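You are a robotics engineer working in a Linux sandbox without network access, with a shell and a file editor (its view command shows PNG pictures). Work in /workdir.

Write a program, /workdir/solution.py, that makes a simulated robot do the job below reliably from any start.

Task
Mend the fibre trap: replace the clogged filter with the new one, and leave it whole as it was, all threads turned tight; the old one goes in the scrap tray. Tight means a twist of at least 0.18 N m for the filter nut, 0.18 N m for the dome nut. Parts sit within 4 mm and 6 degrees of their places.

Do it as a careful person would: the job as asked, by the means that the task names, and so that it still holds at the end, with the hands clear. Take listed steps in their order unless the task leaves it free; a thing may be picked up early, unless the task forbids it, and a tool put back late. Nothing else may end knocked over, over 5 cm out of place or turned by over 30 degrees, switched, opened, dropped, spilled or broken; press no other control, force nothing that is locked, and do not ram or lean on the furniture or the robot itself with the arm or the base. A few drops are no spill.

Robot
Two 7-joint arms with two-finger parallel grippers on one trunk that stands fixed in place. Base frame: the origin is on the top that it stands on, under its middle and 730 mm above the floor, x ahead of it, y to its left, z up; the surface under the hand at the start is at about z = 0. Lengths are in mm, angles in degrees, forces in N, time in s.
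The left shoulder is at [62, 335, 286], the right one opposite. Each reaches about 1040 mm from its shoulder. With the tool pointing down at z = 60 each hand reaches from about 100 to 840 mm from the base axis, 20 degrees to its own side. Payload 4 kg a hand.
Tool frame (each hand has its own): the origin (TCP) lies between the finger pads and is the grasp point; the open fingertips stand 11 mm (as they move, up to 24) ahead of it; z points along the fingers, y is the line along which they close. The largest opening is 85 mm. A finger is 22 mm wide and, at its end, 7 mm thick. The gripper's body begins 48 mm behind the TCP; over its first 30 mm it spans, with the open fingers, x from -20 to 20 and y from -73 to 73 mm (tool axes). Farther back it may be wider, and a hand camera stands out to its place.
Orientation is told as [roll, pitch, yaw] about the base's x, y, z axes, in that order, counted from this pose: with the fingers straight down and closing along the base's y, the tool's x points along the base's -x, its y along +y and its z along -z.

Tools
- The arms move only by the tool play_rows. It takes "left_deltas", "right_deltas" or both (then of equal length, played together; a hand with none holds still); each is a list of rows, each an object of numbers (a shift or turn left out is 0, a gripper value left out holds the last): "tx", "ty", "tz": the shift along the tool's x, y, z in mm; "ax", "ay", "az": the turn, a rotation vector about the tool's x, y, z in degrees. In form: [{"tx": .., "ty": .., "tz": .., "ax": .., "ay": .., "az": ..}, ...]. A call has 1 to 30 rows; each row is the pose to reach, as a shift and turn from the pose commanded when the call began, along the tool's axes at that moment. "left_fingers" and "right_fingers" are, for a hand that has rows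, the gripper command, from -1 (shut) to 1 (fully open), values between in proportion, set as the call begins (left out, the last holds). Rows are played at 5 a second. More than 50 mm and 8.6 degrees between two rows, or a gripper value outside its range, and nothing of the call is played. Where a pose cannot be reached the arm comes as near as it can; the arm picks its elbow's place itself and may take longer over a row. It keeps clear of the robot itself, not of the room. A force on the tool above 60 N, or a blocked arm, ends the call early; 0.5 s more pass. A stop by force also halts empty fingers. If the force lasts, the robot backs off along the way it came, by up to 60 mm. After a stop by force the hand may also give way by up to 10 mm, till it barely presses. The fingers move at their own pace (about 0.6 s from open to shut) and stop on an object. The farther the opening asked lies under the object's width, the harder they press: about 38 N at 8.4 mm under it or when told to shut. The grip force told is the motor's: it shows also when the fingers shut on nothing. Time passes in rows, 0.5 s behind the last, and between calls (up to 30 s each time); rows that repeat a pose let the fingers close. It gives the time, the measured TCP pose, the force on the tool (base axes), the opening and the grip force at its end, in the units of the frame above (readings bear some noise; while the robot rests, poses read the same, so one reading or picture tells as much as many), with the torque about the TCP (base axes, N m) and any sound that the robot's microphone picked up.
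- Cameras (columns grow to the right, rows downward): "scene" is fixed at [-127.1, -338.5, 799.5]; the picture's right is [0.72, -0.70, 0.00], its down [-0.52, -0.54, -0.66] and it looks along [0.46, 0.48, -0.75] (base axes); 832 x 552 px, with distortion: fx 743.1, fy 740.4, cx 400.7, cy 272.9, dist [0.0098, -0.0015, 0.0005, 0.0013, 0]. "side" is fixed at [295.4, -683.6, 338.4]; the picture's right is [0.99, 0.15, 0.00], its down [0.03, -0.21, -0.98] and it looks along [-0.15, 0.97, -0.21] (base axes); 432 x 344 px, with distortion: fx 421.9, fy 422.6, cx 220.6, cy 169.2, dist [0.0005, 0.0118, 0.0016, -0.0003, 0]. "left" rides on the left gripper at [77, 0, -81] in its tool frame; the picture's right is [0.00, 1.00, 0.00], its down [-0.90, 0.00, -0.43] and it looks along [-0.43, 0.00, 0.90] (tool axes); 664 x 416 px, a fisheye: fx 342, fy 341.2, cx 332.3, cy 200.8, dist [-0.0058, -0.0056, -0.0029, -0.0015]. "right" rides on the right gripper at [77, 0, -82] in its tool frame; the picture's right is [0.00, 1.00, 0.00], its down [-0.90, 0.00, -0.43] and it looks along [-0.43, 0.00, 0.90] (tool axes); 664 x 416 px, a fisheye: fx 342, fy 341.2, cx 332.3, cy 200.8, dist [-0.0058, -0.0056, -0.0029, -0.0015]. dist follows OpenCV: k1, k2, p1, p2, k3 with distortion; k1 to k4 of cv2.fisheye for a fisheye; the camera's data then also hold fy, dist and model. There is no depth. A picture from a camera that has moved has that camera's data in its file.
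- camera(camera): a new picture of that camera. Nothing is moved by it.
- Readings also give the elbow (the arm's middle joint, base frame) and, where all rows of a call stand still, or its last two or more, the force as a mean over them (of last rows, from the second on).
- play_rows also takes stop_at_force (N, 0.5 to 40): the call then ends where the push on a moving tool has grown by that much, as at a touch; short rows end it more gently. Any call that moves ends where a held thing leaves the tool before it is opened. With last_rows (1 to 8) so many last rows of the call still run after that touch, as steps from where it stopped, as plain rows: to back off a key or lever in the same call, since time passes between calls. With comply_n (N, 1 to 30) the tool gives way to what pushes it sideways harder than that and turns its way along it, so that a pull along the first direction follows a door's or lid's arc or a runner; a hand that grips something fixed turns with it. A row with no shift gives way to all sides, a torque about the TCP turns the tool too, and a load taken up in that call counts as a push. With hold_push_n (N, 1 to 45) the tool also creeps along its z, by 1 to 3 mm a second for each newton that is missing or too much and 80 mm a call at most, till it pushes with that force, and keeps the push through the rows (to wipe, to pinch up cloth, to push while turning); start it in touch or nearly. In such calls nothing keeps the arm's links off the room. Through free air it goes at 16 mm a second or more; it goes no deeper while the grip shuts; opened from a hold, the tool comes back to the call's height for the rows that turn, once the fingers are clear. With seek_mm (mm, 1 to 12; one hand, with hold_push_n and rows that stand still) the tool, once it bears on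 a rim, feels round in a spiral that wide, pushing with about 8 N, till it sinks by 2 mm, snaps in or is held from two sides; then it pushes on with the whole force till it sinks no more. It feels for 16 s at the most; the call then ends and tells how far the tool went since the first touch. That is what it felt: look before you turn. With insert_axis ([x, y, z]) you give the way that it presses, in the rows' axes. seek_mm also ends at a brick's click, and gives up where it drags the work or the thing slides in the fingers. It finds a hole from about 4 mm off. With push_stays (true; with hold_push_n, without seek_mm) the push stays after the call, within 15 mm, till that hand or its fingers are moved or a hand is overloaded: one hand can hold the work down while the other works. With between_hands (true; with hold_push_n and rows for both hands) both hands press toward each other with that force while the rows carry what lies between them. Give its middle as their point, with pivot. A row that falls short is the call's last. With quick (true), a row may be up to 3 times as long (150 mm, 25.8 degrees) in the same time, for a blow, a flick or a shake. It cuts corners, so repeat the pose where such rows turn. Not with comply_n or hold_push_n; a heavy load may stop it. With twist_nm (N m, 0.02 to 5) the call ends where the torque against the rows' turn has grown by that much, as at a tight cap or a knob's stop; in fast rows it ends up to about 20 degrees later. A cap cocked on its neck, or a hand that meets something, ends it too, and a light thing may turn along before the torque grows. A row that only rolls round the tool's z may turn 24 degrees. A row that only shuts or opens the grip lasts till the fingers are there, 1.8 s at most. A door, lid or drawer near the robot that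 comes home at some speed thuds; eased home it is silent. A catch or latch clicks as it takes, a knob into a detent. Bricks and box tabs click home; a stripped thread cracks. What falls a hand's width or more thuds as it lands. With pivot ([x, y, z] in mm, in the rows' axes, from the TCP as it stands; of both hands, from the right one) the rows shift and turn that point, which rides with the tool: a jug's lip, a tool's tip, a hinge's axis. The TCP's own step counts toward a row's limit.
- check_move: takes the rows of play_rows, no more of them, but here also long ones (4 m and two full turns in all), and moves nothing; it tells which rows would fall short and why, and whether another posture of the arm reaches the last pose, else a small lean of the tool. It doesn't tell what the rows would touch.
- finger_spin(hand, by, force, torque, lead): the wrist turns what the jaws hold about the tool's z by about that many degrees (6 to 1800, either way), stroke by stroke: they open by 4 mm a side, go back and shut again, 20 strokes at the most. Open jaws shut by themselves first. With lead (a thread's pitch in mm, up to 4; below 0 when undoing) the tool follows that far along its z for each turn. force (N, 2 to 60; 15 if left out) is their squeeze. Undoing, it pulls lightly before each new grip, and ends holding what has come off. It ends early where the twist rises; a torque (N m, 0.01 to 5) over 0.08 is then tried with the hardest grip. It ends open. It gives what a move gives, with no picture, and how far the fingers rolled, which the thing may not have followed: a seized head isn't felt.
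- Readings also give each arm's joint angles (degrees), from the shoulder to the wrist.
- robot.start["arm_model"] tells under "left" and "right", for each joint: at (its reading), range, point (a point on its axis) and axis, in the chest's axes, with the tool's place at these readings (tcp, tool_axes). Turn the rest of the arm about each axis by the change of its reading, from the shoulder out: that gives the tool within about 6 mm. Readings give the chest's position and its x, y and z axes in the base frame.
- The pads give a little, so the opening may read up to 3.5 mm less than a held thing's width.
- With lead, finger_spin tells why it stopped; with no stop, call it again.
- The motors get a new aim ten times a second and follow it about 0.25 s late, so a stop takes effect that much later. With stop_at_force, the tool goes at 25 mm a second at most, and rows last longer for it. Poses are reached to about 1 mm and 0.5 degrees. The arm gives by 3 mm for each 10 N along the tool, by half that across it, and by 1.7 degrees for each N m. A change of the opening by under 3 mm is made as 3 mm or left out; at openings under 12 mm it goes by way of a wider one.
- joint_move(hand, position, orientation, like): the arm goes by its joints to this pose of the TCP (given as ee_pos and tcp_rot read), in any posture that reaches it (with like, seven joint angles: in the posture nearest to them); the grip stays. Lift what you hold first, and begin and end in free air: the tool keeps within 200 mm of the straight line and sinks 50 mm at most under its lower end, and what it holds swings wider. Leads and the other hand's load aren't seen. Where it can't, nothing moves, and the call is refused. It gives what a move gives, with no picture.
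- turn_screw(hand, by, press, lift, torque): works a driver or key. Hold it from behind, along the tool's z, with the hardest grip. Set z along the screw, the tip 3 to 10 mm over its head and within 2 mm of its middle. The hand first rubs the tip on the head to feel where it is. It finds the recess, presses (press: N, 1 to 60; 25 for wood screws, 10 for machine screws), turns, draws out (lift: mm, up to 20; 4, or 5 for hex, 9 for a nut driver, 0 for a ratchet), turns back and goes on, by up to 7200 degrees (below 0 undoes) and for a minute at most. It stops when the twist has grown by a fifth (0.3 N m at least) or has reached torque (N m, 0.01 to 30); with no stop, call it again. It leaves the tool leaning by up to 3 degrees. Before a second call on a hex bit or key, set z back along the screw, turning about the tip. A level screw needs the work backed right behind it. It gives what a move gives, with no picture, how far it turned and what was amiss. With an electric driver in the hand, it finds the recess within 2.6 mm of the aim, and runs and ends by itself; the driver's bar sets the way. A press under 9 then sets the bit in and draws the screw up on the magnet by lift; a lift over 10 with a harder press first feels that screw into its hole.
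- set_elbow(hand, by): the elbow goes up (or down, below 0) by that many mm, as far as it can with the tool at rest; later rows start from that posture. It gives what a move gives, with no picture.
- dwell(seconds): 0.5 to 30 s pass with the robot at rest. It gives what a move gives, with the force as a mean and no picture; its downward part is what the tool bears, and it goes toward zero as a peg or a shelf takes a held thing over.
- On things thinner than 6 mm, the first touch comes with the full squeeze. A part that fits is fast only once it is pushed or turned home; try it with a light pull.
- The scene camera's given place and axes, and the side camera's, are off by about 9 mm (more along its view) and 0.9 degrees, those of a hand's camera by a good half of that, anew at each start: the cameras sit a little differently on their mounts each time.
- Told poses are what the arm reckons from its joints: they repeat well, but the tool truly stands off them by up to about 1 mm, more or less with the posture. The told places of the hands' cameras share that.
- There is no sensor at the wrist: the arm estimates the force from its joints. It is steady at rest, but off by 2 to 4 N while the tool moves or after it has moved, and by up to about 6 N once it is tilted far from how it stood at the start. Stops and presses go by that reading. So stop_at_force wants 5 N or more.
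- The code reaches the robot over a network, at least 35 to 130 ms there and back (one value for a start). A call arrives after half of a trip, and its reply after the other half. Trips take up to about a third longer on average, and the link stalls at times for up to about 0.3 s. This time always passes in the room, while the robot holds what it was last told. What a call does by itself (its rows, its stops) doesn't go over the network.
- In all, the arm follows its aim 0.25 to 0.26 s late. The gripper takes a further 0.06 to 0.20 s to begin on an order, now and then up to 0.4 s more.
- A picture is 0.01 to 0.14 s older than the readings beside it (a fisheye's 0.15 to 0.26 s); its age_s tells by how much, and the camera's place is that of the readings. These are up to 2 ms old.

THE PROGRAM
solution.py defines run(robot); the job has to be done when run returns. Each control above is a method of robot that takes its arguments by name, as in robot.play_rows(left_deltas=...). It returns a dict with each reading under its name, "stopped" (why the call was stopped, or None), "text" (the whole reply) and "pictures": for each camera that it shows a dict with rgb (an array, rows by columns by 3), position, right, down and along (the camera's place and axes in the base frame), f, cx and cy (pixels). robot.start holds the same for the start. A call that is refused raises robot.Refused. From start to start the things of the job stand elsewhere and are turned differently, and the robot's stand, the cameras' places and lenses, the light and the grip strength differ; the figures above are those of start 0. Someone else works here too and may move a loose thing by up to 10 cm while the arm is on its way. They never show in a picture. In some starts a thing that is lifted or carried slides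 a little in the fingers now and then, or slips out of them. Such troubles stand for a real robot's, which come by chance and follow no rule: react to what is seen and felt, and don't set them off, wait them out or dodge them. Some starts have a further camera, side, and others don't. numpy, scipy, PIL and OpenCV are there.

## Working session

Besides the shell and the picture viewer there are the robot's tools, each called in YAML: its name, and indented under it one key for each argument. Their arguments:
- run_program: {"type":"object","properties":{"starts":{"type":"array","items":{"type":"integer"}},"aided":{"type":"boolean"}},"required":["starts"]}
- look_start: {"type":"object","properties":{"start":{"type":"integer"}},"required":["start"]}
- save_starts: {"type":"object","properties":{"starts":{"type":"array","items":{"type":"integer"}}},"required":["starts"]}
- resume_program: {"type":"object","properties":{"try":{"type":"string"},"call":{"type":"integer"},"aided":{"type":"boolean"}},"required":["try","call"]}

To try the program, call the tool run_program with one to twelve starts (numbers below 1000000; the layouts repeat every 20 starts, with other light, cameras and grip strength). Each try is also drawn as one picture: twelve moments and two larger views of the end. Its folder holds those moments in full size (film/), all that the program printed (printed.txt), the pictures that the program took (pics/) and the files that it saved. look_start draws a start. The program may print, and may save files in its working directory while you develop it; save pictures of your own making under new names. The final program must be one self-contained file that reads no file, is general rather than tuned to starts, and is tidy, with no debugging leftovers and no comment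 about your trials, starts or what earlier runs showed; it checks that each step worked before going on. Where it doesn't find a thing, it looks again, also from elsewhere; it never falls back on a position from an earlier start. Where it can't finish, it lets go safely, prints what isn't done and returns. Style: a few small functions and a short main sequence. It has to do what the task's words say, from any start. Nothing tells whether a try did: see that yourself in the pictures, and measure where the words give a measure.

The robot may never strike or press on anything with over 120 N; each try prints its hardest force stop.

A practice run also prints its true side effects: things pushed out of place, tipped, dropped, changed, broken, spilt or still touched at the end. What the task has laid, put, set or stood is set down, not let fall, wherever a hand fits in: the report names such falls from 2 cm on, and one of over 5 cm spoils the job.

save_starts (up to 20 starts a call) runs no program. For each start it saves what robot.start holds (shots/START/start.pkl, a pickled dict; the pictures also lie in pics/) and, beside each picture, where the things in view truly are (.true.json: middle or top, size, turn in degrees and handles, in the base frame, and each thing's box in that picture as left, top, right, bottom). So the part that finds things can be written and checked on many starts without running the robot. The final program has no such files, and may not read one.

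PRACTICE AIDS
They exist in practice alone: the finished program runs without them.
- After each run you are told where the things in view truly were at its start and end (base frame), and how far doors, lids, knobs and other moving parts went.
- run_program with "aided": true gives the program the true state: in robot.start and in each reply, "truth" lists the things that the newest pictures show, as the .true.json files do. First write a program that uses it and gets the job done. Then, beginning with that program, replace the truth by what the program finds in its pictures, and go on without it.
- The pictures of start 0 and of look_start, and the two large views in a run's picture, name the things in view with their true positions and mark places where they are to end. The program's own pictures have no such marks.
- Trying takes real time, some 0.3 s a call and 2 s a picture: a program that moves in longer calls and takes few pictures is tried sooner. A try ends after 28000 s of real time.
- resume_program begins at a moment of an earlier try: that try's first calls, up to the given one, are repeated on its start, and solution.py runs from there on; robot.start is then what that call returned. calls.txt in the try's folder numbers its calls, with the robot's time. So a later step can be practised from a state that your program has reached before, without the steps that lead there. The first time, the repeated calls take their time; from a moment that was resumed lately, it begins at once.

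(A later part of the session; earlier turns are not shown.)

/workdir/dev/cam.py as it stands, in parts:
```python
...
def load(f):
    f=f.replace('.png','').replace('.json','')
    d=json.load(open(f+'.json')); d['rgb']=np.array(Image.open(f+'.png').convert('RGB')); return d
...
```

```bash
cd /workdir; cat dev/see0.py; echo ------; cat dev/arm0.py; echo ------; cat dev/spy.py; echo -----; cat solution.py
```

```text
import math
import numpy as np, cv2
from scipy.optimize import least_squares
from scipy.spatial.transform import Rotation

class View:
    def __init__(self, picture, mount=np.zeros(6)):
        self.picture = picture
        u, _, vt = np.linalg.svd(np.array([picture[k] for k in ("right", "down", "along")], float))
        self.told_axes, self.told_eye = u @ vt, np.array(picture["position"], float)
        self.eye, self.axes = self.placed(mount)
        rgb = cv2.GaussianBlur(picture["rgb"].astype(np.float32), (0, 0), 0.7)
        pixels = rgb[::4, ::4].reshape(-1, 3)
        light = pixels.sum(1)
        self.image = rgb / np.median(pixels[light > np.percentile(light, 60)], axis=0)
    def placed(self, mount):
        return self.told_eye + mount[:3] @ self.told_axes, Rotation.from_rotvec(mount[3:], degrees=True).as_matrix() @ self.told_axes
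    def pixels(self, points):
        p = self.picture
        c = (points - self.eye) @ self.axes.T
        r = np.hypot(c[..., 0], c[..., 1]) + 1e-9
        angle = np.arctan2(r, c[..., 2])
        scale = angle * np.polyval([*p["dist"][3::-1], 1], np.minimum(angle, 1.3)**2) / r
        return p["f"]*c[..., 0]*scale + p["cx"], p["fy"]*c[..., 1]*scale + p["cy"]
    def sample(self, points):
        u, v = self.pixels(points)
        return cv2.remap(self.image, u.astype(np.float32), v.astype(np.float32), cv2.INTER_CUBIC, borderMode=cv2.BORDER_REPLICATE).clip(0.01)
    def plan(self, centre, half, z):
        x, y = np.meshgrid(*2*[np.arange(-half, half+1.0)])
        return self.sample(np.dstack([x+centre[0], y+centre[1], np.full_like(x, z)]))

def polar(radius):
    x, y = np.meshgrid(*2*[np.arange(-math.ceil(radius)-1, math.ceil(radius)+2.0)])
    return np.hypot(x, y), np.arctan2(y, x)

def ring_map(plan, radius):
    light = np.log(plan + 0.15)
    gx, gy = (cv2.Sobel(light, cv2.CV_32F, *d, scale=1/8) for d in ((1, 0), (0, 1)))
    energy = (gx*gx + gy*gy).sum(2) + 0.03**2
    r, a = polar(radius)
    ring = np.clip(1 - abs(r - radius), 0, 1); ring /= ring.sum()
    return cv2.filter2D((gx*gx - gy*gy).sum(2)/energy, -1, ring*np.cos(2*a)) + cv2.filter2D((2*gx*gy).sum(2)/energy, -1, ring*np.sin(2*a))

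def search(view, circles, place, reach):
    half = int(reach + max(r for r, h in circles) + 2)
    score = np.mean([ring_map(view.plan(place, half, place[2]+h), r) for r, h in circles], 0)
    r, _ = polar(half-1)
    score[r > reach] = -1
    i, j = np.unravel_index(score.argmax(), score.shape)
    return np.array([place[0]+j-half, place[1]+i-half, place[2]]), score[i, j]

def fit(view, circles, place, z_slack=0.01, debug=False):
    place, z0 = np.array(place, float), place[2]
    rim = []
    for k, (r, h) in enumerate(circles):
        a = np.linspace(0, 2*np.pi, int(24 + 3*r), endpoint=False)
        rim.append(np.c_[np.cos(a), np.sin(a), 0*a, 0*a+r, 0*a+h, 0*a+k])
    rim = np.vstack(rim)
    normal, body = rim[:, :3], rim[:, :3]*rim[:, 3:4] + np.outer(rim[:, 4], [0, 0, 1])
    steps = np.arange(-16, 17)*0.25
    for span in (2.5, 2.0, 1.5, 1.2, 1.2):
        points = place + body
        sight = points - view.eye
        grain = np.linalg.norm(sight, axis=1) / view.picture["f"]
        profile = view.sample(points[:, None] + (grain[:, None]*steps)[..., None]*normal[:, None])
        edge = np.linalg.norm(np.gradient(profile, axis=1), axis=2) * 4
        peak = (edge[:, 1:-1] >= edge[:, :-2]) & (edge[:, 1:-1] > edge[:, 2:])
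        k = 1 + (peak*edge[:, 1:-1]*np.exp(-0.5*(steps[1:-1]/span)**2)).argmax(1)
        a, b, c = (edge[np.arange(len(k)), k+d] for d in (-1, 0, 1))
        found = (steps[k] + 0.125*np.clip((a-c)/np.minimum(a-2*b+c, -1e-9), -1, 1))
        contrast = b / (profile.mean((1, 2)) + 0.15)
        trust = contrast**2/(contrast**2 + 0.08**2)
        J = np.c_[normal[:, :2], -(normal*sight).sum(1)/sight[:, 2]] / grain[:, None]
        shift = np.zeros(3)
        for _ in range(6):
            miss = found - J @ shift
            w = trust/(1 + (miss/(0.4*span))**2)**2 / 0.8**2
            shift = np.linalg.solve(J.T @ (J*w[:, None]) + np.diag([1e-3, 1e-3, z_slack**-2]), J.T @ (w*found) + [0, 0, (z0-place[2])*z_slack**-2])
        place += shift
    quality = float(np.mean(trust*(abs(miss) < 1)))
    if debug:
        return place, quality, [round(float(np.sum((w*miss*grain)[rim[:, 5] == k])/np.sum(w[rim[:, 5] == k])), 2) for k in range(len(circles))]
    return place, quality

def calibrate(sightings, marks):
    """sightings: (view, mark index, ray in camera axes); marks: n x 3 first guesses"""
    def misfit(v):
        spots = np.c_[v[6:].reshape(-1, 2), marks[:, 2]]
        out = [v[:3]/5*0.3, v[3:6]/0.6*0.3, [np.linalg.norm(spots[0]-spots[1]) - 176]]
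        for view, k, ray in sightings:
            eye, axes = view.placed(v[:6])
            seen = axes @ (spots[k] - eye)
            out.append(seen - ray*np.linalg.norm(seen))
        return np.concatenate(out)
    r = least_squares(misfit, np.r_[np.zeros(6), marks[:, :2].ravel()], loss="cauchy", f_scale=0.5)
    return r.x[:6], np.c_[r.x[6:].reshape(-1, 2), marks[:, 2]], r.fun[7:].reshape(-1, 3)
------
import math
import numpy as np
import cv2
from scipy.spatial.transform import Rotation

DOWN = np.diag([-1.0, 1.0, -1.0])
SHOULDER = {"left": np.array([62.0, 335.0]), "right": np.array([62.0, -335.0])}

def tool_axes(rpy):
    return Rotation.from_euler("xyz", rpy, degrees=True).as_matrix() @ DOWN

class Arm:
    def __init__(self, robot, side, reply):
        self.robot, self.side = robot, side
        self.read(reply)
        self.aim_pos, self.aim_axes = self.pos.copy(), self.axes.copy()
    def read(self, reply):
        s = self.side
        self.reply = reply
        self.pos = np.array(reply[s+"_ee_pos"], float)
        self.axes = tool_axes(reply[s+"_tcp_rot"])
        self.gap = reply[s+"_finger_gap"]
        self.force = np.array(reply[s+"_force"], float)
        self.twist = reply[s+"_ft_torque"][2]
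        self.joints = reply[s+"_joint angles"]
    def wound(self, xy, yaw):
        d = np.asarray(xy[:2]) - SHOULDER[self.side]
        middle = math.degrees(math.atan2(d[1], d[0])) + (180 if self.side == "left" else -180)
        return middle + (yaw - middle + 180) % 360 - 180
    @property
    def yaw(self):
        return self.wound(self.aim_pos, math.degrees(math.atan2(-self.aim_axes[1, 0], -self.aim_axes[0, 0])))
    def play(self, poses, gap=None, **options):
        rows = []
        for pos, axes in poses:
            shift = self.aim_axes.T @ (pos - self.aim_pos)
            turn = Rotation.from_matrix(self.aim_axes.T @ axes).as_rotvec(degrees=True)
            rows.append(dict(zip(("tx", "ty", "tz", "ax", "ay", "az"), map(float, np.r_[shift, turn]))))
        if gap is not None:
            options[self.side+"_fingers"] = gap/42.5 - 1
        reply = self.robot.play_rows(**{self.side+"_deltas": rows}, **options)
        self.read(reply)
        short = bool(reply["stopped"]) or "out of reach" in reply["text"]
        if short or 'hold_push_n' in options or 'comply_n' in options:
            self.aim_pos, self.aim_axes = self.pos.copy(), self.axes.copy()
        else:
            far = np.linalg.norm(poses[-1][0] - self.aim_pos) > 25
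            self.aim_pos, self.aim_axes = poses[-1]
            if far:
                self.aim_pos = self.aim_pos + 0.6*(self.pos - self.aim_pos)
                lean = Rotation.from_matrix(self.axes @ self.aim_axes.T).as_rotvec()
                self.aim_axes = Rotation.from_rotvec(0.25*lean).as_matrix() @ self.aim_axes
        return not short
    def move(self, pos, yaw=None, step=40.0, gap=None, turn=8.0, **options):
        pos = np.array(pos, float)
        p0, y0 = self.aim_pos, self.yaw
        y1 = y0 if yaw is None else self.wound(pos, yaw)
        n = max(1, math.ceil(np.linalg.norm(pos-p0)/step - 1e-6), math.ceil(abs(y1-y0)/turn - 1e-6))
        poses = [(p0+(pos-p0)*k/n, tool_axes([0, 0, y0+(y1-y0)*k/n])) for k in range(1, n+1)]
        size = min(30, int(170 / max(1e-6, abs(y1-y0)/n)))
        return all(self.play(poses[i:i+size], gap, **options) for i in range(0, n, size))
    def shift(self, dz=0.0, turn=0.0, **options):
        return self.move(self.aim_pos + [0, 0, dz], self.yaw + turn, **options)
    def grip(self, gap, rows=1):
        self.play([(self.aim_pos, self.aim_axes)]*rows, gap)
        return self.gap
    def settle(self, pos, tol=0.25):
        for _ in range(4):
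            error = np.asarray(pos) - self.pos
            if np.linalg.norm(error[:2]) < tol and abs(error[2]) < 2*tol: return
            self.move(self.aim_pos + 0.7*error)
------

class Spy:
    """Development only: logs each call."""
    def __init__(self, robot):
        self.r = robot; self.start = robot.start; self.Refused = robot.Refused; self.n = 0; self.seen = {}; self.truth = robot.start.get('truth'); self.quiet = False
        self.things(robot.start, False)
    def things(self, rep, show=True):
        if rep.get('truth') is None: return
        self.truth = rep['truth']
        for t in rep['truth']:
            if 'centre' not in t: continue
            key = (t['name'], tuple(t['centre']), t['yaw'] if 'nut' not in t['name'] else 0, t['tilt'])
            if key not in self.seen:
                self.seen[key] = 1
                if show and not any(w in t['name'] for w in ('bar', 'strip', 'bag', 'Bag')): print('      truth', t['name'], t['centre'], 'yaw', t['yaw'], 'tilt', t['tilt'], t['foot_top_z'], t['size'])
    def __getattr__(self, name):
        f = getattr(self.r, name)
        def call(**kw):
            self.n += 1
            try: rep = f(**kw)
            except self.r.Refused as e:
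                print('#%d %s REFUSED %s' % (self.n, name, e)); raise
            if self.quiet and not rep.get('stopped'):
                self.things(rep, False); return rep
            h = kw.get('hand') or ('left' if 'left_deltas' in kw else 'right')
            if name == 'dwell': pass
            elif name == 'camera':
                print('#%d camera %s' % (self.n, kw['camera']))
            elif name == 'check_move':
                print('#%d check %s' % (self.n, rep['text'].replace('\n', ' | ')[:400]))
            else:
                rows = kw.get(h+'_deltas')
                o = {k: (round(v, 2) if isinstance(v, float) else v) for k, v in kw.items() if not k.endswith('_deltas') and k != 'hand'}
                if h+'_fingers' in o: o['gap'] = round((kw[h+'_fingers']+1)*42.5, 1); del o[h+'_fingers']
                d = '' if not rows else '%dx' % len(rows) + str([round(rows[-1].get(k, 0), 1) for k in ('tx', 'ty', 'tz', 'az')])
                print('#%d t%s %s %s%s %s -> %s %s F%s Tz %s gap %s/%s j%s' % (self.n, rep.get('t'), h[0].upper(), '' if rows else name, d, o or '', rep.get(h+'_ee_pos'), rep.get(h+'_tcp_rot'), rep.get(h+'_force'), (rep.get(h+'_ft_torque') or [0]*3)[2], rep.get(h+'_finger_gap'), rep.get(h+'_grasp_force'), [int(rep[h+'_joint angles'][k]) for k in (2, 3, 6)] if h+'_joint angles' in rep else ''))
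                for l in rep['text'].split('\n'):
                    if not (l.startswith(('left_', 'right_', 'chest', 't:')) or 'joints allow' in l): print('      |', l)
            self.things(rep)
            return rep
        return call
-----
import math
import numpy as np
import cv2
from scipy.spatial.transform import Rotation

DOWN = np.diag([-1.0, 1.0, -1.0])
SHOULDER = {"left": np.array([62.0, 335.0]), "right": np.array([62.0, -335.0])}

def tool_axes(rpy):
    return Rotation.from_euler("xyz", rpy, degrees=True).as_matrix() @ DOWN

class Arm:
    def __init__(self, robot, side, reply):
        self.robot, self.side = robot, side
        self.read(reply)
        self.aim_pos, self.aim_axes = self.pos.copy(), self.axes.copy()
    def read(self, reply):
        s = self.side
        self.reply = reply
        self.pos = np.array(reply[s+"_ee_pos"], float)
        self.axes = tool_axes(reply[s+"_tcp_rot"])
        self.gap = reply[s+"_finger_gap"]
        self.force = np.array(reply[s+"_force"], float)
        self.twist = reply[s+"_ft_torque"][2]
        self.joints = reply[s+"_joint angles"]
    def wound(self, xy, yaw):
        d = np.asarray(xy[:2]) - SHOULDER[self.side]
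        middle = math.degrees(math.atan2(d[1], d[0])) + (180 if self.side == "left" else -180)
        return middle + (yaw - middle + 180) % 360 - 180
    @property
    def yaw(self):
        return self.wound(self.aim_pos, math.degrees(math.atan2(-self.aim_axes[1, 0], -self.aim_axes[0, 0])))
    def play(self, poses, gap=None, **options):
        rows = []
        for pos, axes in poses:
            shift = self.aim_axes.T @ (pos - self.aim_pos)
            turn = Rotation.from_matrix(self.aim_axes.T @ axes).as_rotvec(degrees=True)
            rows.append(dict(zip(("tx", "ty", "tz", "ax", "ay", "az"), map(float, np.r_[shift, turn]))))
        if gap is not None:
            options[self.side+"_fingers"] = gap/42.5 - 1
        reply = self.robot.play_rows(**{self.side+"_deltas": rows}, **options)
        self.read(reply)
        short = bool(reply["stopped"]) or "out of reach" in reply["text"]
        if short or 'hold_push_n' in options or 'comply_n' in options:
            self.aim_pos, self.aim_axes = self.pos.copy(), self.axes.copy()
        else:
            far = np.linalg.norm(poses[-1][0] - self.aim_pos) > 25
            self.aim_pos, self.aim_axes = poses[-1]
            if far:
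                self.aim_pos = self.aim_pos + 0.6*(self.pos - self.aim_pos)
                lean = Rotation.from_matrix(self.axes @ self.aim_axes.T).as_rotvec()
                self.aim_axes = Rotation.from_rotvec(0.25*lean).as_matrix() @ self.aim_axes
        return not short
    def move(self, pos, yaw=None, step=40.0, gap=None, turn=8.0, **options):
        pos = np.array(pos, float)
        p0, y0 = self.aim_pos, self.yaw
        y1 = y0 if yaw is None else self.wound(pos, yaw)
        n = max(1, math.ceil(np.linalg.norm(pos-p0)/step - 1e-6), math.ceil(abs(y1-y0)/turn - 1e-6))
        poses = [(p0+(pos-p0)*k/n, tool_axes([0, 0, y0+(y1-y0)*k/n])) for k in range(1, n+1)]
        size = min(30, int(170 / max(1e-6, abs(y1-y0)/n)))
        return all(self.play(poses[i:i+size], gap, **options) for i in range(0, n, size))
    def shift(self, dz=0.0, turn=0.0, **options):
        return self.move(self.aim_pos + [0, 0, dz], self.yaw + turn, **options)
    def grip(self, gap, rows=1):
        self.play([(self.aim_pos, self.aim_axes)]*rows, gap)
        return self.gap
    def settle(self, pos, tol=0.25):
        for _ in range(4):
            error = np.asarray(pos) - self.pos
            if np.linalg.norm(error[:2]) < tol and abs(error[2]) < 2*tol: return
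            self.move(self.aim_pos + 0.7*error)

class Spy:
    """Development only: logs each call."""
    def __init__(self, robot):
        self.r = robot; self.start = robot.start; self.Refused = robot.Refused; self.n = 0; self.seen = {}; self.truth = robot.start.get('truth'); self.quiet = False
        self.things(robot.start, False)
    def things(self, rep, show=True):
        if rep.get('truth') is None: return
        self.truth = rep['truth']
        for t in rep['truth']:
            if 'centre' not in t: continue
            key = (t['name'], tuple(t['centre']), t['yaw'] if 'nut' not in t['name'] else 0, t['tilt'])
            if key not in self.seen:
                self.seen[key] = 1
                if show and not any(w in t['name'] for w in ('bar', 'strip', 'bag', 'Bag')): print('      truth', t['name'], t['centre'], 'yaw', t['yaw'], 'tilt', t['tilt'], t['foot_top_z'], t['size'])
    def __getattr__(self, name):
        f = getattr(self.r, name)
        def call(**kw):
            self.n += 1
            try: rep = f(**kw)
            except self.r.Refused as e:
                print('#%d %s REFUSED %s' % (self.n, name, e)); raise
            if self.quiet and not rep.get('stopped'):
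                self.things(rep, False); return rep
            h = kw.get('hand') or ('left' if 'left_deltas' in kw else 'right')
            if name == 'dwell': pass
            elif name == 'camera':
                print('#%d camera %s' % (self.n, kw['camera']))
            elif name == 'check_move':
                print('#%d check %s' % (self.n, rep['text'].replace('\n', ' | ')[:400]))
            else:
                rows = kw.get(h+'_deltas')
                o = {k: (round(v, 2) if isinstance(v, float) else v) for k, v in kw.items() if not k.endswith('_deltas') and k != 'hand'}
                if h+'_fingers' in o: o['gap'] = round((kw[h+'_fingers']+1)*42.5, 1); del o[h+'_fingers']
                d = '' if not rows else '%dx' % len(rows) + str([round(rows[-1].get(k, 0), 1) for k in ('tx', 'ty', 'tz', 'az')])
                print('#%d t%s %s %s%s %s -> %s %s F%s Tz %s gap %s/%s j%s' % (self.n, rep.get('t'), h[0].upper(), '' if rows else name, d, o or '', rep.get(h+'_ee_pos'), rep.get(h+'_tcp_rot'), rep.get(h+'_force'), (rep.get(h+'_ft_torque') or [0]*3)[2], rep.get(h+'_finger_gap'), rep.get(h+'_grasp_force'), [int(rep[h+'_joint angles'][k]) for k in (2, 3, 6)] if h+'_joint angles' in rep else ''))
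                for l in rep['text'].split('\n'):
                    if not (l.startswith(('left_', 'right_', 'chest', 't:')) or 'joints allow' in l): print('      |', l)
            self.things(rep)
            return rep
        return call

def like(side, xy, yaw):
    s = 1 if side == 'left' else -1
    d = np.asarray(xy[:2]) - SHOULDER[side]
    b = math.degrees(math.atan2(d[1], d[0]))
    return [-s*b, 15, 0, 105, 0, 60, -s*((yaw-b) % 360-180)]

def run(robot):
    r0 = robot.start
    robot = Spy(robot)
    C = [t for t in r0['truth'] if t['name'] == 'trap dome'][0]['centre'][:2]
    def jm(side, pos, yaw):
        r = robot.joint_move(hand=side, position=[float(v) for v in pos], orientation=[0, 0, float((yaw+180) % 360-180)], like=like(side, pos, yaw))
        print('    ', r[side+'_joint angles'], r[side+'_elbow'])
    def rest(side):
        p = SHOULDER[side]
        r = robot.joint_move(hand=side, position=[float(p[0]+420), float(p[1]), 800], orientation=[0, 65, 180], like=[0, -5, 0, 50, 0, 70, 0])
        print('    ', r[side+'_joint angles'], r[side+'_elbow'])
    for side in ('left', 'right'):
        rest(side); robot.camera(camera=side)
    robot.camera(camera='scene')
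    for side in ('left', 'right'):
        d = np.array(C) - SHOULDER[side]; mid = math.degrees(math.atan2(d[1], d[0])) + 180
        jm(side, [*C, 340], mid)
        for z, yaws in ((340, (-140, -70, 0, 70, 140)), (205, (140, 70, 0, -70, -140))):
            for y in yaws:
                jm(side, [*C, z], mid+y); robot.dwell(seconds=0.5); robot.camera(camera=side)
        jm(side, [*C, 340], mid); rest(side)
```

```bash
cd /workdir; cat dev/t1.py; echo -----; cat dev/t2.py; echo -----; cat dev/x8.py | head -120; echo ----; cat dev/x9.py | head -80; cat dev/mont.py; cat dev/zoom.py
```

```text
import sys,glob; sys.path.insert(0,'/workdir/dev')
from see0 import *
from cam import load
np.set_printoptions(precision=2,suppress=True,linewidth=200)
T={3:(287,-70),7:(237,-20),12:(287,-20),19:(337,80)}
for s,C in T.items():
  for side in ('left','right'):
    pics=[load(f) for f in sorted(glob.glob(f'runs/016_start{s}/pics/*_{side}.png'))[2:]]
    marks=np.array([[C[0],C[1]+88,70],[C[0],C[1]-88,70],[*C,161.]]); models=[[(12,0)],[(12,0)],[(17,0)]]
    mount=np.zeros(6)
    for it in range(3):
        S=[];Q=[]
        for p in pics:
            v=View(p,mount)
            for k in range(3):
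                x,sc=search(v,models[k],marks[k],14 if it==0 else 3)
                x,q,dr=fit(v,models[k],x,debug=True)
                if q>0.4:
                    r=v.axes@(x-v.eye); S.append((v,k,r/np.linalg.norm(r))); Q.append((k,sc,q,dr[0]))
        mount,marks,res=calibrate(S,marks)
    Q=np.array(Q); e=np.linalg.norm(res,axis=1)
    print(s,side,mount,(marks[:,:2]-C).ravel(),len(S))
    print('     ',[ (k,round(float(np.median(e[Q[:,0]==k])),2),round(float(e[Q[:,0]==k].max()),2),Q[Q[:,0]==k,1:].mean(0)) for k in range(3)])
-----
import sys,glob,time; sys.path.insert(0,'/workdir/dev'); sys.path.insert(0,'/workdir/src')
from a_see import *
from cam import load
from PIL import Image
np.set_printoptions(precision=2,suppress=True,linewidth=200)
Z=np.zeros(6)
R='runs/0%s_start0/pics/%s'
for name,kind,f,true,reach,yaws in [
 ('nut',DOME_NUT,R%('08','199_right'),(150,170,0),130,[0]),('nut',DOME_NUT,R%('08','383_left'),(138,-109,0),130,[0]),('nut',DOME_NUT,R%('08','381_left'),(138,-109,0),30,[0]),
 ('nut held',DOME_NUT,R%('06','307_right'),(238,119,89),12,[0]),('nut seat',DOME_NUT,R%('07','008_right'),(237,118,56),12,[0]),
 ('fnut',FILTER_NUT,R%('10','520_left'),(136,29,0),130,[0]),('fnut seat',FILTER_NUT,R%('09','428_left'),(237,30,98),12,[0]),
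 ('lid',LID,R%('12','641_left'),(242,-136,0),130,[0]),('lid',LID,R%('12','639_left'),(242,-136,0),30,[0]),('lid held',LID,R%('12','705_left'),(238,29,171),12,[0]),('lid seat',LID,R%('10','522_left'),(237,30,85),12,[0]),
 ('no lid',LID,R%('11','582_left'),(242,-136,0),130,[0]),('no nut',DOME_NUT,R%('11','582_left'),(300,-136,0),100,[0]),
 ('sleeve',SLEEVE,R%('12','643_left'),(303,192,0),130,[0]),('sleeve held',SLEEVE,R%('13','768_left'),(237,29,132),12,[0]),
 ('new',NEW_FILTER,R%('11','582_left'),(295,-162,0),250,[0]),('new',NEW_FILTER,'runs/016_start12/pics/012_left',(414,-201,0),250,[0]),('new held',NEW_FILTER,R%('11','596_left'),(238,30,134),12,[0]),
 ('no new',NEW_FILTER,R%('11','577_left'),(295,-62,0),250,[0]),
 ('old',OLD_FILTER,R%('11','575_left'),(336,335,4),60,[0]),('old seat',OLD_FILTER,R%('10','551_left'),(238,30,14),12,[0]),
 ('dome',DOME,R%('09','416_left'),(122,-215,0),130,range(-12,13,3)),('dome',DOME,R%('15','985_left'),(59,-189,0),130,range(-12,13,3)),('dome seat',DOME,R%('09','389_left'),(237,30,50),12,[90]),('no dome',DOME,R%('10','547_left'),(300,190,0),130,range(-12,13,3))]:
    v=View(load(f),Z); t=time.time()
    x,yaw,q,sc=spot_part(v,kind,np.array(true,float)+[3,-2,0],reach,yaws)
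    second=peaks(match(v,kind,np.array(true,float),reach,yaw),np.array(true,float),2)[1][1]
    print('%-12s'%name,x-true,'yaw %.1f q %.2f score %.2f second %.2f  %.1fs'%(yaw,q,sc,second,time.time()-t))
ims=[]
for s in (3,7,12,19):
    B=np.max([bare_table(View(load(f),Z),(250,0),400) for f in sorted(glob.glob(f'runs/016_start{s}/pics/*_left.png'))[2:]],0)
    ims.append(cv2.applyColorMap((B*2.5).clip(0,255).astype(np.uint8).T[::-1,::-1].copy(),cv2.COLORMAP_VIRIDIS)[::2,::2,::-1])
Image.fromarray(np.hstack(ims)).save('dev/m1.png')
-----

def tol(a, C, z0, z1, offs, f=8, step=2):
    for o in offs:
        p = np.array(C)+o
        a.robot.quiet = True
        a.move([*p, z0], step=15); a.settle([*p, z0])
        a.robot.quiet = False
        print('OFFSET', o)
        a.move([*p, z1], step=step, stop_at_force=f)
        a.robot.quiet = True
        a.move([*a.aim_pos[:2], z0], step=10)
    a.robot.quiet = False


def twist_test(L, deg):
    L.grip(0); L.shift(0, -deg, turn=5) if False else L.move(L.aim_pos, L.yaw-deg, turn=5)
    a = L.robot.dwell(seconds=0.5)[L.side+'_ft_torque'][2]
    L.grip(42); b = L.robot.dwell(seconds=0.5)[L.side+'_ft_torque'][2]
    print('TWIST', deg, round(a-b, 2))
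    L.move(L.aim_pos, L.yaw+deg)


def run(robot):
    r0 = robot.dwell(seconds=0.5)
    robot = Spy(robot)
    L, R = Arm(robot, 'left', r0), Arm(robot, 'right', r0)
    cam = lambda c='left': robot.camera(camera=c)
    def Q(v): robot.quiet = v
    C = (235.8, 30.3)
    Q(1); L.grip(42); L.move([*C, 129], 100, step=5); L.settle([*C, 129]); cam(); Q(0)
    r = robot.finger_spin(hand='left', by=1500, force=15, torque=0.3, lead=1)
    cam()
    r = robot.finger_spin(hand='left', by=1200, force=15, torque=0.3, lead=1)
    L = Arm(robot, 'left', r)
    Q(1)
    L.grip(42); L.move([*C, 124], 100)
    for d in (5, 10, 10): twist_test(L, d)
    cam()
    D = (58, -189)
    L.move([*C, 260]); L.move([*D, 260], 179, gap=60); cam(); L.move([*D, 150]); cam(); L.move([*D, 108], step=10); L.settle([*D, 108]); cam(); Q(0)
    L.grip(0); cam(); L.move([*D, 260], step=20); L.move([*C, 260], 90); cam(); L.move([*C, 185], step=15, stop_at_force=8); cam()
    tol(L, C, 182, 150, [(0, 0), (1, 0), (2, 0), (-1, 0), (0, -1), (0, 1), (0,0)], step=1.5, f=8)
    cam()
----

def like(side, xy, yaw):
    s = 1 if side == 'left' else -1
    d = np.asarray(xy[:2]) - SHOULDER[side]
    b = math.degrees(math.atan2(d[1], d[0]))
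    return [-s*b, 15, 0, 105, 0, 60, -s*((yaw-b) % 360-180)]

def run(robot):
    r0 = robot.start
    robot = Spy(robot)
    C = [t for t in r0['truth'] if t['name'] == 'trap dome'][0]['centre'][:2]
    def jm(side, pos, yaw):
        r = robot.joint_move(hand=side, position=[float(v) for v in pos], orientation=[0, 0, float((yaw+180) % 360-180)], like=like(side, pos, yaw))
        print('    ', r[side+'_joint angles'], r[side+'_elbow'])
    def rest(side):
        p = SHOULDER[side]
        r = robot.joint_move(hand=side, position=[float(p[0]+420), float(p[1]), 800], orientation=[0, 65, 180], like=[0, -5, 0, 50, 0, 70, 0])
        print('    ', r[side+'_joint angles'], r[side+'_elbow'])
    for side in ('left', 'right'):
        rest(side); robot.camera(camera=side)
    robot.camera(camera='scene')
    for side in ('left', 'right'):
        d = np.array(C) - SHOULDER[side]; mid = math.degrees(math.atan2(d[1], d[0])) + 180
        jm(side, [*C, 340], mid)
        for z, yaws in ((340, (-140, -70, 0, 70, 140)), (205, (140, 70, 0, -70, -140))):
            for y in yaws:
                jm(side, [*C, z], mid+y); robot.dwell(seconds=0.5); robot.camera(camera=side)
        jm(side, [*C, 340], mid); rest(side)
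import sys
from PIL import Image, ImageDraw
def mont(files,out,cols=2,scale=1.0,rot=0,crop=None):
    ims=[]
    for f in files:
        im=Image.open(f).convert('RGB')
        if crop: im=im.crop(crop)
        if rot: im=im.rotate(rot,expand=True)
        im=im.resize((int(im.width*scale),int(im.height*scale)),Image.LANCZOS)
        ImageDraw.Draw(im).text((4,4),'/'.join(f.split('/')[-3:]).replace('/pics',''),fill=(255,255,0))
        ims.append(im)
    W=max(i.width for i in ims);H=max(i.height for i in ims)
    o=Image.new('RGB',(W*cols,H*((len(ims)+cols-1)//cols)))
    for i,im in enumerate(ims): o.paste(im,((i%cols)*W,(i//cols)*H))
    o.save(out)
if __name__=='__main__':
    import argparse
    a=argparse.ArgumentParser(); a.add_argument('files',nargs='+'); a.add_argument('-o',default='dev/m.png'); a.add_argument('-c',type=int,default=2); a.add_argument('-s',type=float,default=1); a.add_argument('-r',type=int,default=0); a.add_argument('-k',type=int,nargs=4)
    x=a.parse_args(); mont(x.files,x.o,x.c,x.s,x.r,x.k)
import sys; sys.path.insert(0,'/workdir/dev')
from cam import *
def zoom(items, out='dev/m1.png', cols=4, size=400):
    tiles=[]
    for f,c,z,half,circ in items:
        p=load(f); res=2*half/size
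        im=ortho(p,c[0]-half,c[0]+half,c[1]-half,c[1]+half,z,res)[:size,:size].astype(np.float32)
        im=(255*(im/max(60,np.percentile(im,99.5)))**0.6).clip(0,255).astype(np.uint8).copy()
        for k in range(-int(half//10),int(half//10)+1):
            u=int(size/2+k*10/res); cv2.line(im,(u,0),(u,8),(255,0,0),1); cv2.line(im,(0,u),(8,u),(255,0,0),1)
        cv2.putText(im,f[5:8]+f[f.rfind('/'):],(10,size-8),0,0.45,(255,255,0),1)
        tiles.append(im)
    while len(tiles)%cols: tiles.append(np.zeros_like(tiles[0]))
    Image.fromarray(np.vstack([np.hstack(tiles[i:i+cols]) for i in range(0,len(tiles),cols)])).save(out)
```

View /workdir/start0/pics/000_scene.png

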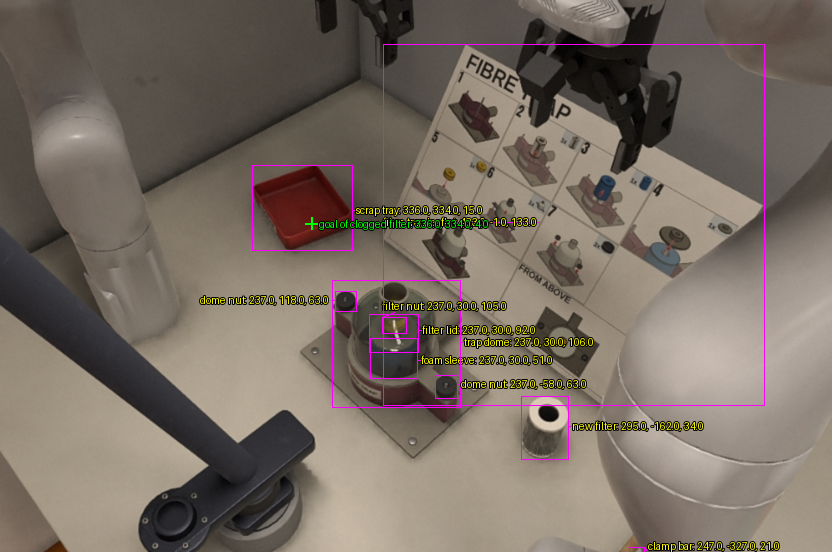

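```bash
cd /workdir; cat start0/pics/000_scene.json; echo; python3 -c "
import json
for t in json.load(open('shots/3/pics/000_scene.true.json')) if True else []: print(t)
" 2>/dev/null || ls shots shots/3 shots/3/pics
```

```text
{"position": [-127.1, -338.5, 799.5], "right": [0.7182, -0.6959, 0.0], "down": [-0.5209, -0.5376, -0.663], "along": [0.4614, 0.4762, -0.7486], "f": 743.1, "cx": 400.7, "cy": 272.9, "fy": 740.4, "dist": [0.0098, -0.0015, 0.0005, 0.0013, 0], "model": "radial", "age_s": 0.023}
time_s
things
```

```bash
cd /workdir; python3 - <<'E'
import json,glob
for s in range(20):
    T={}
    for f in glob.glob(f'shots/{s}/pics/*.true.json'):
        for t in json.load(open(f))['things']:
            T[t['name']]=t
    if s==0:
        for t in T.values(): print({k:v for k,v in t.items() if k!='box'})
    g=lambda n:(T[n].get('centre'),T[n].get('yaw')) if n in T else None
    print(s,[ (n,g(n)) for n in T if any(w in n for w in ('trap dome','new filter','tray','leaf','card','sheet','instr'))])
E
cat dev/cam.py; cat dev/summ.py
```

```text
{'name': 'new filter', 'centre': [295.0, -162.0, 34.0], 'size': [44.0, 44.0, 68.0], 'yaw': 53.0, 'tilt': 0, 'foot_top_z': [0.0, 68.0]}
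{'name': 'foam sleeve', 'centre': [237.0, 30.0, 51.0], 'size': [57.0, 57.0, 69.0], 'yaw': -90.0, 'tilt': 0, 'foot_top_z': [16.0, 85.0]}
{'name': 'filter lid', 'centre': [237.0, 30.0, 92.0], 'size': [58.0, 58.0, 13.0], 'yaw': -90.0, 'tilt': 0, 'foot_top_z': [85.0, 98.0]}
{'name': 'trap dome', 'centre': [237.0, 30.0, 106.0], 'size': [202.0, 112.0, 111.0], 'yaw': -90.0, 'tilt': 0, 'foot_top_z': [50.0, 161.0]}
{'name': 'filter nut', 'centre': [237.0, 30.0, 105.0], 'size': [28.0, 28.0, 14.0], 'yaw': -90.0, 'tilt': 0, 'foot_top_z': [98.0, 112.0]}
{'name': 'dome nut', 'centre': [237.0, -58.0, 63.0], 'size': [26.0, 26.0, 14.0], 'yaw': -90.0, 'tilt': 0, 'foot_top_z': [56.0, 70.0]}
{'name': 'scrap tray', 'centre': [336.0, 334.0, 15.0], 'size': [130.0, 110.0, 30.0], 'yaw': -105.0, 'tilt': 0, 'foot_top_z': [0.0, 30.0]}
{'name': 'fibre trap leaflet', 'centre': [483.0, -1.0, 133.0], 'size': [420.0, 193.0, 265.0], 'yaw': -90.0, 'tilt': 0, 'foot_top_z': [0.0, 265.0]}
{'name': 'clamp bar', 'centre': [247.0, -327.0, 21.0], 'size': [170.0, 18.0, 5.0], 'yaw': 0.0, 'tilt': 0, 'foot_top_z': [18.0, 23.0]}
0 [('new filter', ([295.0, -162.0, 34.0], 53.0)), ('trap dome', ([237.0, 30.0, 106.0], -90.0)), ('scrap tray', ([336.0, 334.0, 15.0], -105.0)), ('fibre trap leaflet', ([483.0, -1.0, 133.0], -90.0))]
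1 [('new filter', ([223.0, -208.0, 34.0], -86.0)), ('trap dome', ([237.0, -20.0, 106.0], -90.0)), ('scrap tray', ([364.0, 250.0, 15.0], -75.0)), ('fibre trap leaflet', ([484.0, -125.0, 133.0], -96.0))]
2 [('new filter', ([111.0, -106.0, 34.0], -25.0)), ('trap dome', ([237.0, 30.0, 106.0], -90.0)), ('scrap tray', ([240.0, 245.0, 15.0], -125.0)), ('fibre trap leaflet', ([528.0, 110.0, 133.0], -90.0))]
3 [('new filter', ([129.0, -193.0, 34.0], -176.0)), ('trap dome', ([287.0, -70.0, 106.0], -90.0)), ('scrap tray', ([274.0, 129.0, 15.0], -102.0)), ('fibre trap leaflet', ([489.0, -67.0, 133.0], -97.0))]
4 [('new filter', ([97.0, -179.0, 34.0], -102.0)), ('trap dome', ([237.0, -20.0, 106.0], -90.0)), ('scrap tray', ([265.0, 233.0, 15.0], -92.0)), ('fibre trap leaflet', ([481.0, -76.0, 133.0], -98.0))]
5 [('new filter', ([198.0, -135.0, 34.0], -175.0)), ('trap dome', ([237.0, 30.0, 106.0], -90.0)), ('scrap tray', ([343.0, 339.0, 15.0], -86.0)), ('fibre trap leaflet', ([479.0, 2.0, 133.0], -88.0))]
6 [('new filter', ([62.0, -156.0, 34.0], -102.0)), ('trap dome', ([237.0, -70.0, 106.0], -90.0)), ('scrap tray', ([322.0, 246.0, 15.0], -67.0)), ('fibre trap leaflet', ([510.0, -72.0, 133.0], -89.0))]
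7 [('new filter', ([223.0, -278.0, 34.0], -16.0)), ('trap dome', ([237.0, -20.0, 106.0], -90.0)), ('scrap tray', ([374.0, 275.0, 15.0], -125.0)), ('fibre trap leaflet', ([494.0, -84.0, 133.0], -99.0))]
8 [('new filter', ([74.0, -227.0, 34.0], -127.0)), ('trap dome', ([287.0, -70.0, 106.0], -90.0)), ('scrap tray', ([296.0, 233.0, 15.0], -86.0)), ('fibre trap leaflet', ([551.0, -107.0, 133.0], -92.0))]
9 [('new filter', ([164.0, -124.0, 34.0], -65.0)), ('trap dome', ([237.0, 30.0, 106.0], -90.0)), ('scrap tray', ([184.0, 235.0, 15.0], -91.0)), ('fibre trap leaflet', ([477.0, 70.0, 133.0], -78.0))]
10 [('new filter', ([260.0, -243.0, 34.0], 106.0)), ('trap dome', ([237.0, -70.0, 106.0], -90.0)), ('scrap tray', ([412.0, 206.0, 15.0], -117.0)), ('fibre trap leaflet', ([456.0, -146.0, 133.0], -99.0))]
11 [('new filter', ([354.0, -201.0, 34.0], -41.0)), ('trap dome', ([337.0, 30.0, 106.0], -90.0)), ('scrap tray', ([374.0, 255.0, 15.0], 92.0)), ('fibre trap leaflet', ([576.0, -12.0, 133.0], -91.0))]
12 [('new filter', ([414.0, -201.0, 34.0], 3.0)), ('trap dome', ([287.0, -20.0, 106.0], -90.0)), ('scrap tray', ([221.0, 202.0, 15.0], -29.0)), ('fibre trap leaflet', ([506.0, 74.0, 133.0], -77.0))]
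13 [('new filter', ([92.0, 63.0, 34.0], 32.0)), ('trap dome', ([237.0, 30.0, 106.0], -90.0)), ('scrap tray', ([251.0, 265.0, 15.0], 50.0)), ('fibre trap leaflet', ([490.0, -46.0, 133.0], -81.0))]
14 [('new filter', ([161.0, -261.0, 34.0], -92.0)), ('trap dome', ([237.0, 30.0, 106.0], -90.0)), ('scrap tray', ([325.0, 294.0, 15.0], -69.0)), ('fibre trap leaflet', ([493.0, -34.0, 133.0], -91.0))]
15 [('new filter', ([186.0, -209.0, 34.0], -8.0)), ('trap dome', ([237.0, 30.0, 106.0], -90.0)), ('scrap tray', ([295.0, 316.0, 15.0], -117.0)), ('fibre trap leaflet', ([503.0, 76.0, 133.0], -91.0))]
16 [('new filter', ([360.0, -219.0, 34.0], -46.0)), ('trap dome', ([337.0, -20.0, 106.0], -90.0)), ('scrap tray', ([313.0, 293.0, 15.0], -118.0)), ('fibre trap leaflet', ([610.0, -53.0, 133.0], -92.0))]
17 [('new filter', ([158.0, -144.0, 34.0], -40.0)), ('trap dome', ([287.0, 30.0, 106.0], -90.0)), ('scrap tray', ([291.0, 297.0, 15.0], -90.0)), ('fibre trap leaflet', ([568.0, -54.0, 133.0], -87.0))]
18 [('new filter', ([225.0, -219.0, 34.0], 78.0)), ('trap dome', ([287.0, 30.0, 106.0], -90.0)), ('scrap tray', ([245.0, 242.0, 15.0], -54.0)), ('fibre trap leaflet', ([552.0, 35.0, 133.0], -90.0))]
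19 [('new filter', ([376.0, -86.0, 34.0], -176.0)), ('trap dome', ([337.0, 80.0, 106.0], -90.0)), ('scrap tray', ([485.0, 361.0, 15.0], -101.0)), ('fibre trap leaflet', ([557.0, 23.0, 133.0], -98.0))]
import json, numpy as np, cv2
from PIL import Image
def load(f):
    f=f.replace('.png','').replace('.json','')
    d=json.load(open(f+'.json')); d['rgb']=np.array(Image.open(f+'.png').convert('RGB')); return d
def Rc(p):
    M=np.array([p['right'],p['down'],p['along']],float); u,s,vt=np.linalg.svd(M); return u@vt
def project(p,X):
    X=np.asarray(X,float); c=(X-np.array(p['position']))@Rc(p).T
    k=p['dist']
    if p['model']=='fisheye':
        r=np.hypot(c[...,0],c[...,1])+1e-9; t=np.arctan2(r,c[...,2]); t2=t*t
        s=t*(1+t2*(k[0]+t2*(k[1]+t2*(k[2]+t2*k[3]))))/r
        x,y=c[...,0]*s,c[...,1]*s
    else:
        a,b=c[...,0]/c[...,2],c[...,1]/c[...,2]; r2=a*a+b*b; g=1+r2*(k[0]+r2*(k[1]+r2*k[4]))
        x=a*g+2*k[2]*a*b+k[3]*(r2+2*a*a); y=b*g+k[2]*(r2+2*b*b)+2*k[3]*a*b
    return np.stack([p['f']*x+p['cx'],p['fy']*y+p['cy']],-1)
def ray(p,uv):
    K=np.array([[p['f'],0,p['cx']],[0,p['fy'],p['cy']],[0,0,1.]]); uv=np.asarray(uv,float).reshape(-1,1,2)
    n=(cv2.fisheye.undistortPoints(uv,K,np.array(p['dist'],float)) if p['model']=='fisheye' else cv2.undistortPoints(uv,K,np.array(p['dist'],float))).reshape(-1,2)
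    return np.c_[n,np.ones(len(n))]@Rc(p)
def onz(p,uv,z):
    d=ray(p,uv); o=np.array(p['position']); return o+d*((z-o[2])/d[:,2])[:,None]
def ortho(p,x0,x1,y0,y1,z,res):
    xs=np.arange(x1,x0,-res); ys=np.arange(y1,y0,-res)
    X=np.stack([*np.meshgrid(xs,ys,indexing='ij'),np.full((len(xs),len(ys)),z)],-1)
    uv=project(p,X).astype(np.float32)
    return cv2.remap(p['rgb'],uv[...,0],uv[...,1],cv2.INTER_CUBIC)
import json,pickle,glob
for s in range(20):
    st=pickle.load(open(f'shots/{s}/start.pkl','rb'))
    th={}
    for f in glob.glob(f'shots/{s}/pics/*.true.json'):
        for t in json.load(open(f))['things']:
            if 'centre' in t: th[(t['name'],tuple(t['centre']))]=t
    print('==',s,list(st['pictures']),'L',st['left_ee_pos'],st['left_tcp_rot'],'R',st['right_ee_pos'],st['right_tcp_rot'],'chest',st['chest position'], 'scene', st['pictures']['scene']['position'])
    for k,t in sorted(th.items()):
        print('   ',t['name'],t['centre'],t['size'],t['yaw'],t['foot_top_z'])
```

```bash
cd /workdir; ls runs/016_start3 runs/016_start3/pics | head -80; cat runs/016_start3/printed.txt | cut -c1-260 | head -40
```

```text
runs/016_start3:
calls.txt
film
film.png
pics
printed.txt
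solution.py

runs/016_start3/pics:
000_left.json
000_left.png
000_right.json
000_right.png
000_scene.json
000_scene.png
000_side.json
000_side.png
003_left.json
003_left.png
006_right.json
006_right.png
007_scene.json
007_scene.png
012_left.json
012_left.png
016_left.json
016_left.png
020_left.json
020_left.png
024_left.json
024_left.png
028_left.json
028_left.png
031_left.json
031_left.png
035_left.json
035_left.png
039_left.json
039_left.png
043_left.json
043_left.png
047_left.json
047_left.png
056_right.json
056_right.png
060_right.json
060_right.png
064_right.json
064_right.png
068_right.json
068_right.png
071_right.json
071_right.png
075_right.json
075_right.png
079_right.json
079_right.png
082_right.json
082_right.png
086_right.json
086_right.png
089_right.json
089_right.png
#1 t7.8 L joint_move {'position': [482.0, 335.0, 800], 'orientation': [0, 65, 180], 'like': [0, -5, 0, 50, 0, 70, 0]} -> [481.7, 335.6, 799.6] [0.1, 65.2, 179.9] F[2.3, -1.7, -0.2] Tz 0.29 gap 85.2/0.0 j[1, 53, 1]
     [-0.5, -10.1, 1.5, 53.2, -1.9, 71.8, 1.7] [-14.0, 335.2, 700.1]
#2 camera left
#3 t16.2 R joint_move {'position': [482.0, -335.0, 800], 'orientation': [0, 65, 180], 'like': [0, -5, 0, 50, 0, 70, 0]} -> [482.2, -335.0, 800.5] [0.0, 64.8, 179.9] F[-0.8, 2.9, -0.5] Tz -0.67 gap 85.2/0.1 j[2, 52, 0]
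     [2.6, -9.7, 2.8, 52.3, 0.2, 72.6, 0.4] [-10.9, -338.9, 700.9]
#4 camera right
#5 camera scene
#6 t20.4 L joint_move {'position': [287.0, -70.0, 340.0], 'orientation': [0, 0, 119.05460409907715], 'like': [60.94539590092286, 15, 0, 105, 0, 60, -0.0]} -> [287.0, -69.8, 340.2] [0.0, -0.1, 119.0] F[-0.2, 0.4, 2.9] Tz 0.06 gap 85.2/0.1 j[22, 75, 7]
     [75.3, 20.9, 22.9, 75.7, -8.0, 85.1, 7.9] [104.1, 184.0, 678.0]
#7 t27.6 L joint_move {'position': [287.0, -70.0, 340.0], 'orientation': [0, 0, -20.945395900922847], 'like': [60.94539590092286, 15, 0, 105, 0, 60, 140.0]} -> [287.2, -70.2, 339.4] [0.1, 0.1, -20.7] F[1.4, 1.6, 2.3] Tz -0.08 gap 85.2/0.0 j[-11, 74, 137]
     [53.1, 21.2, -11.0, 74.6, 4.0, 84.7, 137.0] [154.9, 212.2, 679.0]
#9 camera left
#10 t32.6 L joint_move {'position': [287.0, -70.0, 340.0], 'orientation': [0, 0, 49.05460409907715], 'like': [60.94539590092286, 15, 0, 105, 0, 60, 70.0]} -> [286.6, -70.0, 340.2] [-0.1, 0.1, 48.8] F[1.0, -1.4, 1.2] Tz 0.2 gap 85.2/0.1 j[9, 75, 73]
     [66.5, 20.3, 9.5, 75.5, -3.4, 84.4, 73.9] [123.1, 197.0, 680.1]
#12 camera left
#13 t37.7 L joint_move {'position': [287.0, -70.0, 340.0], 'orientation': [0, 0, 119.05460409907715], 'like': [60.94539590092286, 15, 0, 105, 0, 60, -0.0]} -> [286.7, -69.9, 340.2] [0.0, 0.0, 119.0] F[1.5, -0.2, 2.7] Tz 0.05 gap 85.2/0.1 j[23, 75, 8]
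     [75.4, 20.8, 23.0, 75.8, -8.1, 84.9, 8.0] [104.1, 183.9, 678.1]
#15 camera left
#16 t43.2 L joint_move {'position': [287.0, -70.0, 340.0], 'orientation': [0, 0, -170.94539590092285], 'like': [60.94539590092286, 15, 0, 105, 0, 60, -70.0]} -> [287.0, -69.9, 340.0] [0.0, 0.1, -171.0] F[2.5, 1.9, 2.5] Tz 0.05 gap 85.2/0.0 j[16, 75, -64]
     [71.1, 20.5, 16.5, 75.6, -5.7, 84.6, -64.1] [114.2, 191.2, 679.0]
#18 camera left
#19 t48.3 L joint_move {'position': [287.0, -70.0, 340.0], 'orientation': [0, 0, -100.94539590092285], 'like': [60.94539590092286, 15, 0, 105, 0, 60, -140.0]} -> [287.4, -70.1, 339.5] [-0.1, 0.0, -101.0] F[2.6, 1.8, 0.8] Tz -0.03 gap 85.2/0.0 j[28, 75, -130]
     [78.9, 21.4, 28.8, 75.9, -10.2, 85.3, -130.0] [96.0, 178.0, 676.0]
#21 camera left
#22 t51.4 L joint_move {'position': [287.0, -70.0, 205.0], 'orientation': [0, 0, -100.94539590092285], 'like': [60.94539590092286, 15, 0, 105, 0, 60, -140.0]} -> [287.1, -69.7, 204.7] [0.2, 0.1, -101.1] F[1.8, -1.6, 3.6] Tz 0.02 gap 85.2/0.2 j[5, 92, -137]
     [64.1, 25.8, 5.4, 92.9, -2.4, 61.4, -137.0] [144.8, 167.1, 664.9]
#24 camera left
#25 t56.9 L joint_move {'position': [287.0, -70.0, 205.0], 'orientation': [0, 0, -170.94539590092285], 'like': [60.94539590092286, 15, 0, 105, 0, 60, -70.0]} -> [287.6, -69.4, 204.8] [-0.1, -0.1, -170.7] F[1.2, 0.4, 0.8] Tz -0.04 gap 85.2/0.0 j[12, 92, -64]
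     [68.3, 26.0, 12.0, 92.8, -6.0, 62.0, -64.0] [134.0, 160.1, 662.9]
#27 camera left
#28 t61.9 L joint_move {'position': [287.0, -70.0, 205.0], 'orientation': [0, 0, 119.05460409907715], 'like': [60.94539590092286, 15, 0, 105, 0, 60, -0.0]} -> [287.4, -69.8, 204.9] [0.2, -0.3, 119.2] F[1.9, 1.2, 2.6] Tz 0.1 gap 85.2/0.1 j[-1, 92, 0]
     [58.9, 26.1, -1.8, 92.3, 0.7, 61.9, 0.0] [159.9, 174.0, 663.8]
#30 camera left
#31 t67.6 L joint_move {'position': [287.0, -70.0, 205.0], 'orientation': [0, 0, 49.05460409907715], 'like': [60.94539590092286, 15, 0, 105, 0, 60, 70.0]} -> [287.4, -69.9, 205.2] [0.1, 0.1, 49.2] F[0.1, 0.4, 2.6] Tz 0.17 gap 85.2/0.0 j[9, 92, 74]
     [66.4, 25.9, 9.1, 92.8, -4.6, 61.8, 74.8] [139.2, 163.1, 664.0]
#33 camera left
#34 t72.5 L joint_move {'position': [287.0, -70.0, 205.0], 'orientation': [0, 0, -20.945395900922847], 'like': [60.94539590092286, 15, 0, 105, 0, 60, 140.0]} -> [286.7, -70.1, 205.1] [0.0, 0.0, -21.0] F[2.4, 0.4, 1.6] Tz -0.09 gap 85.2/0.1 j[-10, 92, 136]
     [53.4, 26.5, -10.1, 92.3, 5.1, 61.8, 136.1] [175.3, 184.0, 662.9]
#36 camera left
#37 t80.8 L joint_move {'position': [287.0, -70.0, 340.0], 'orientation': [0, 0, 119.05460409907715], 'like': [60.94539590092286, 15, 0, 105, 0, 60, -0.0]} -> [286.9, -70.2, 339.6] [-0.1, 0.2, 119.1] F[1.9, 0.5, 0.7] Tz -0.02 gap 85.2/0.2 j[24, 76, 8]
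```

```bash
cd /workdir; python3 dev/mont.py runs/016_start3/pics/0{12,20,28,35,39,43}_left.png -o dev/m1.png -c 3 -s 0.8; ls runs/014_start0/pics | grep png | tr '\n' ' '; ls runs/015_start0/pics | grep png | tr '\n' ' '
```

```text
833_left.png 836_left.png 842_left.png 844_left.png 847_left.png 898_left.png 946_left.png 1000_left.png 1047_left.png 948_left.png 956_left.png 959_left.png 982_left.png 985_left.png 987_left.png 993_left.png 995_left.png 998_left.png 
```

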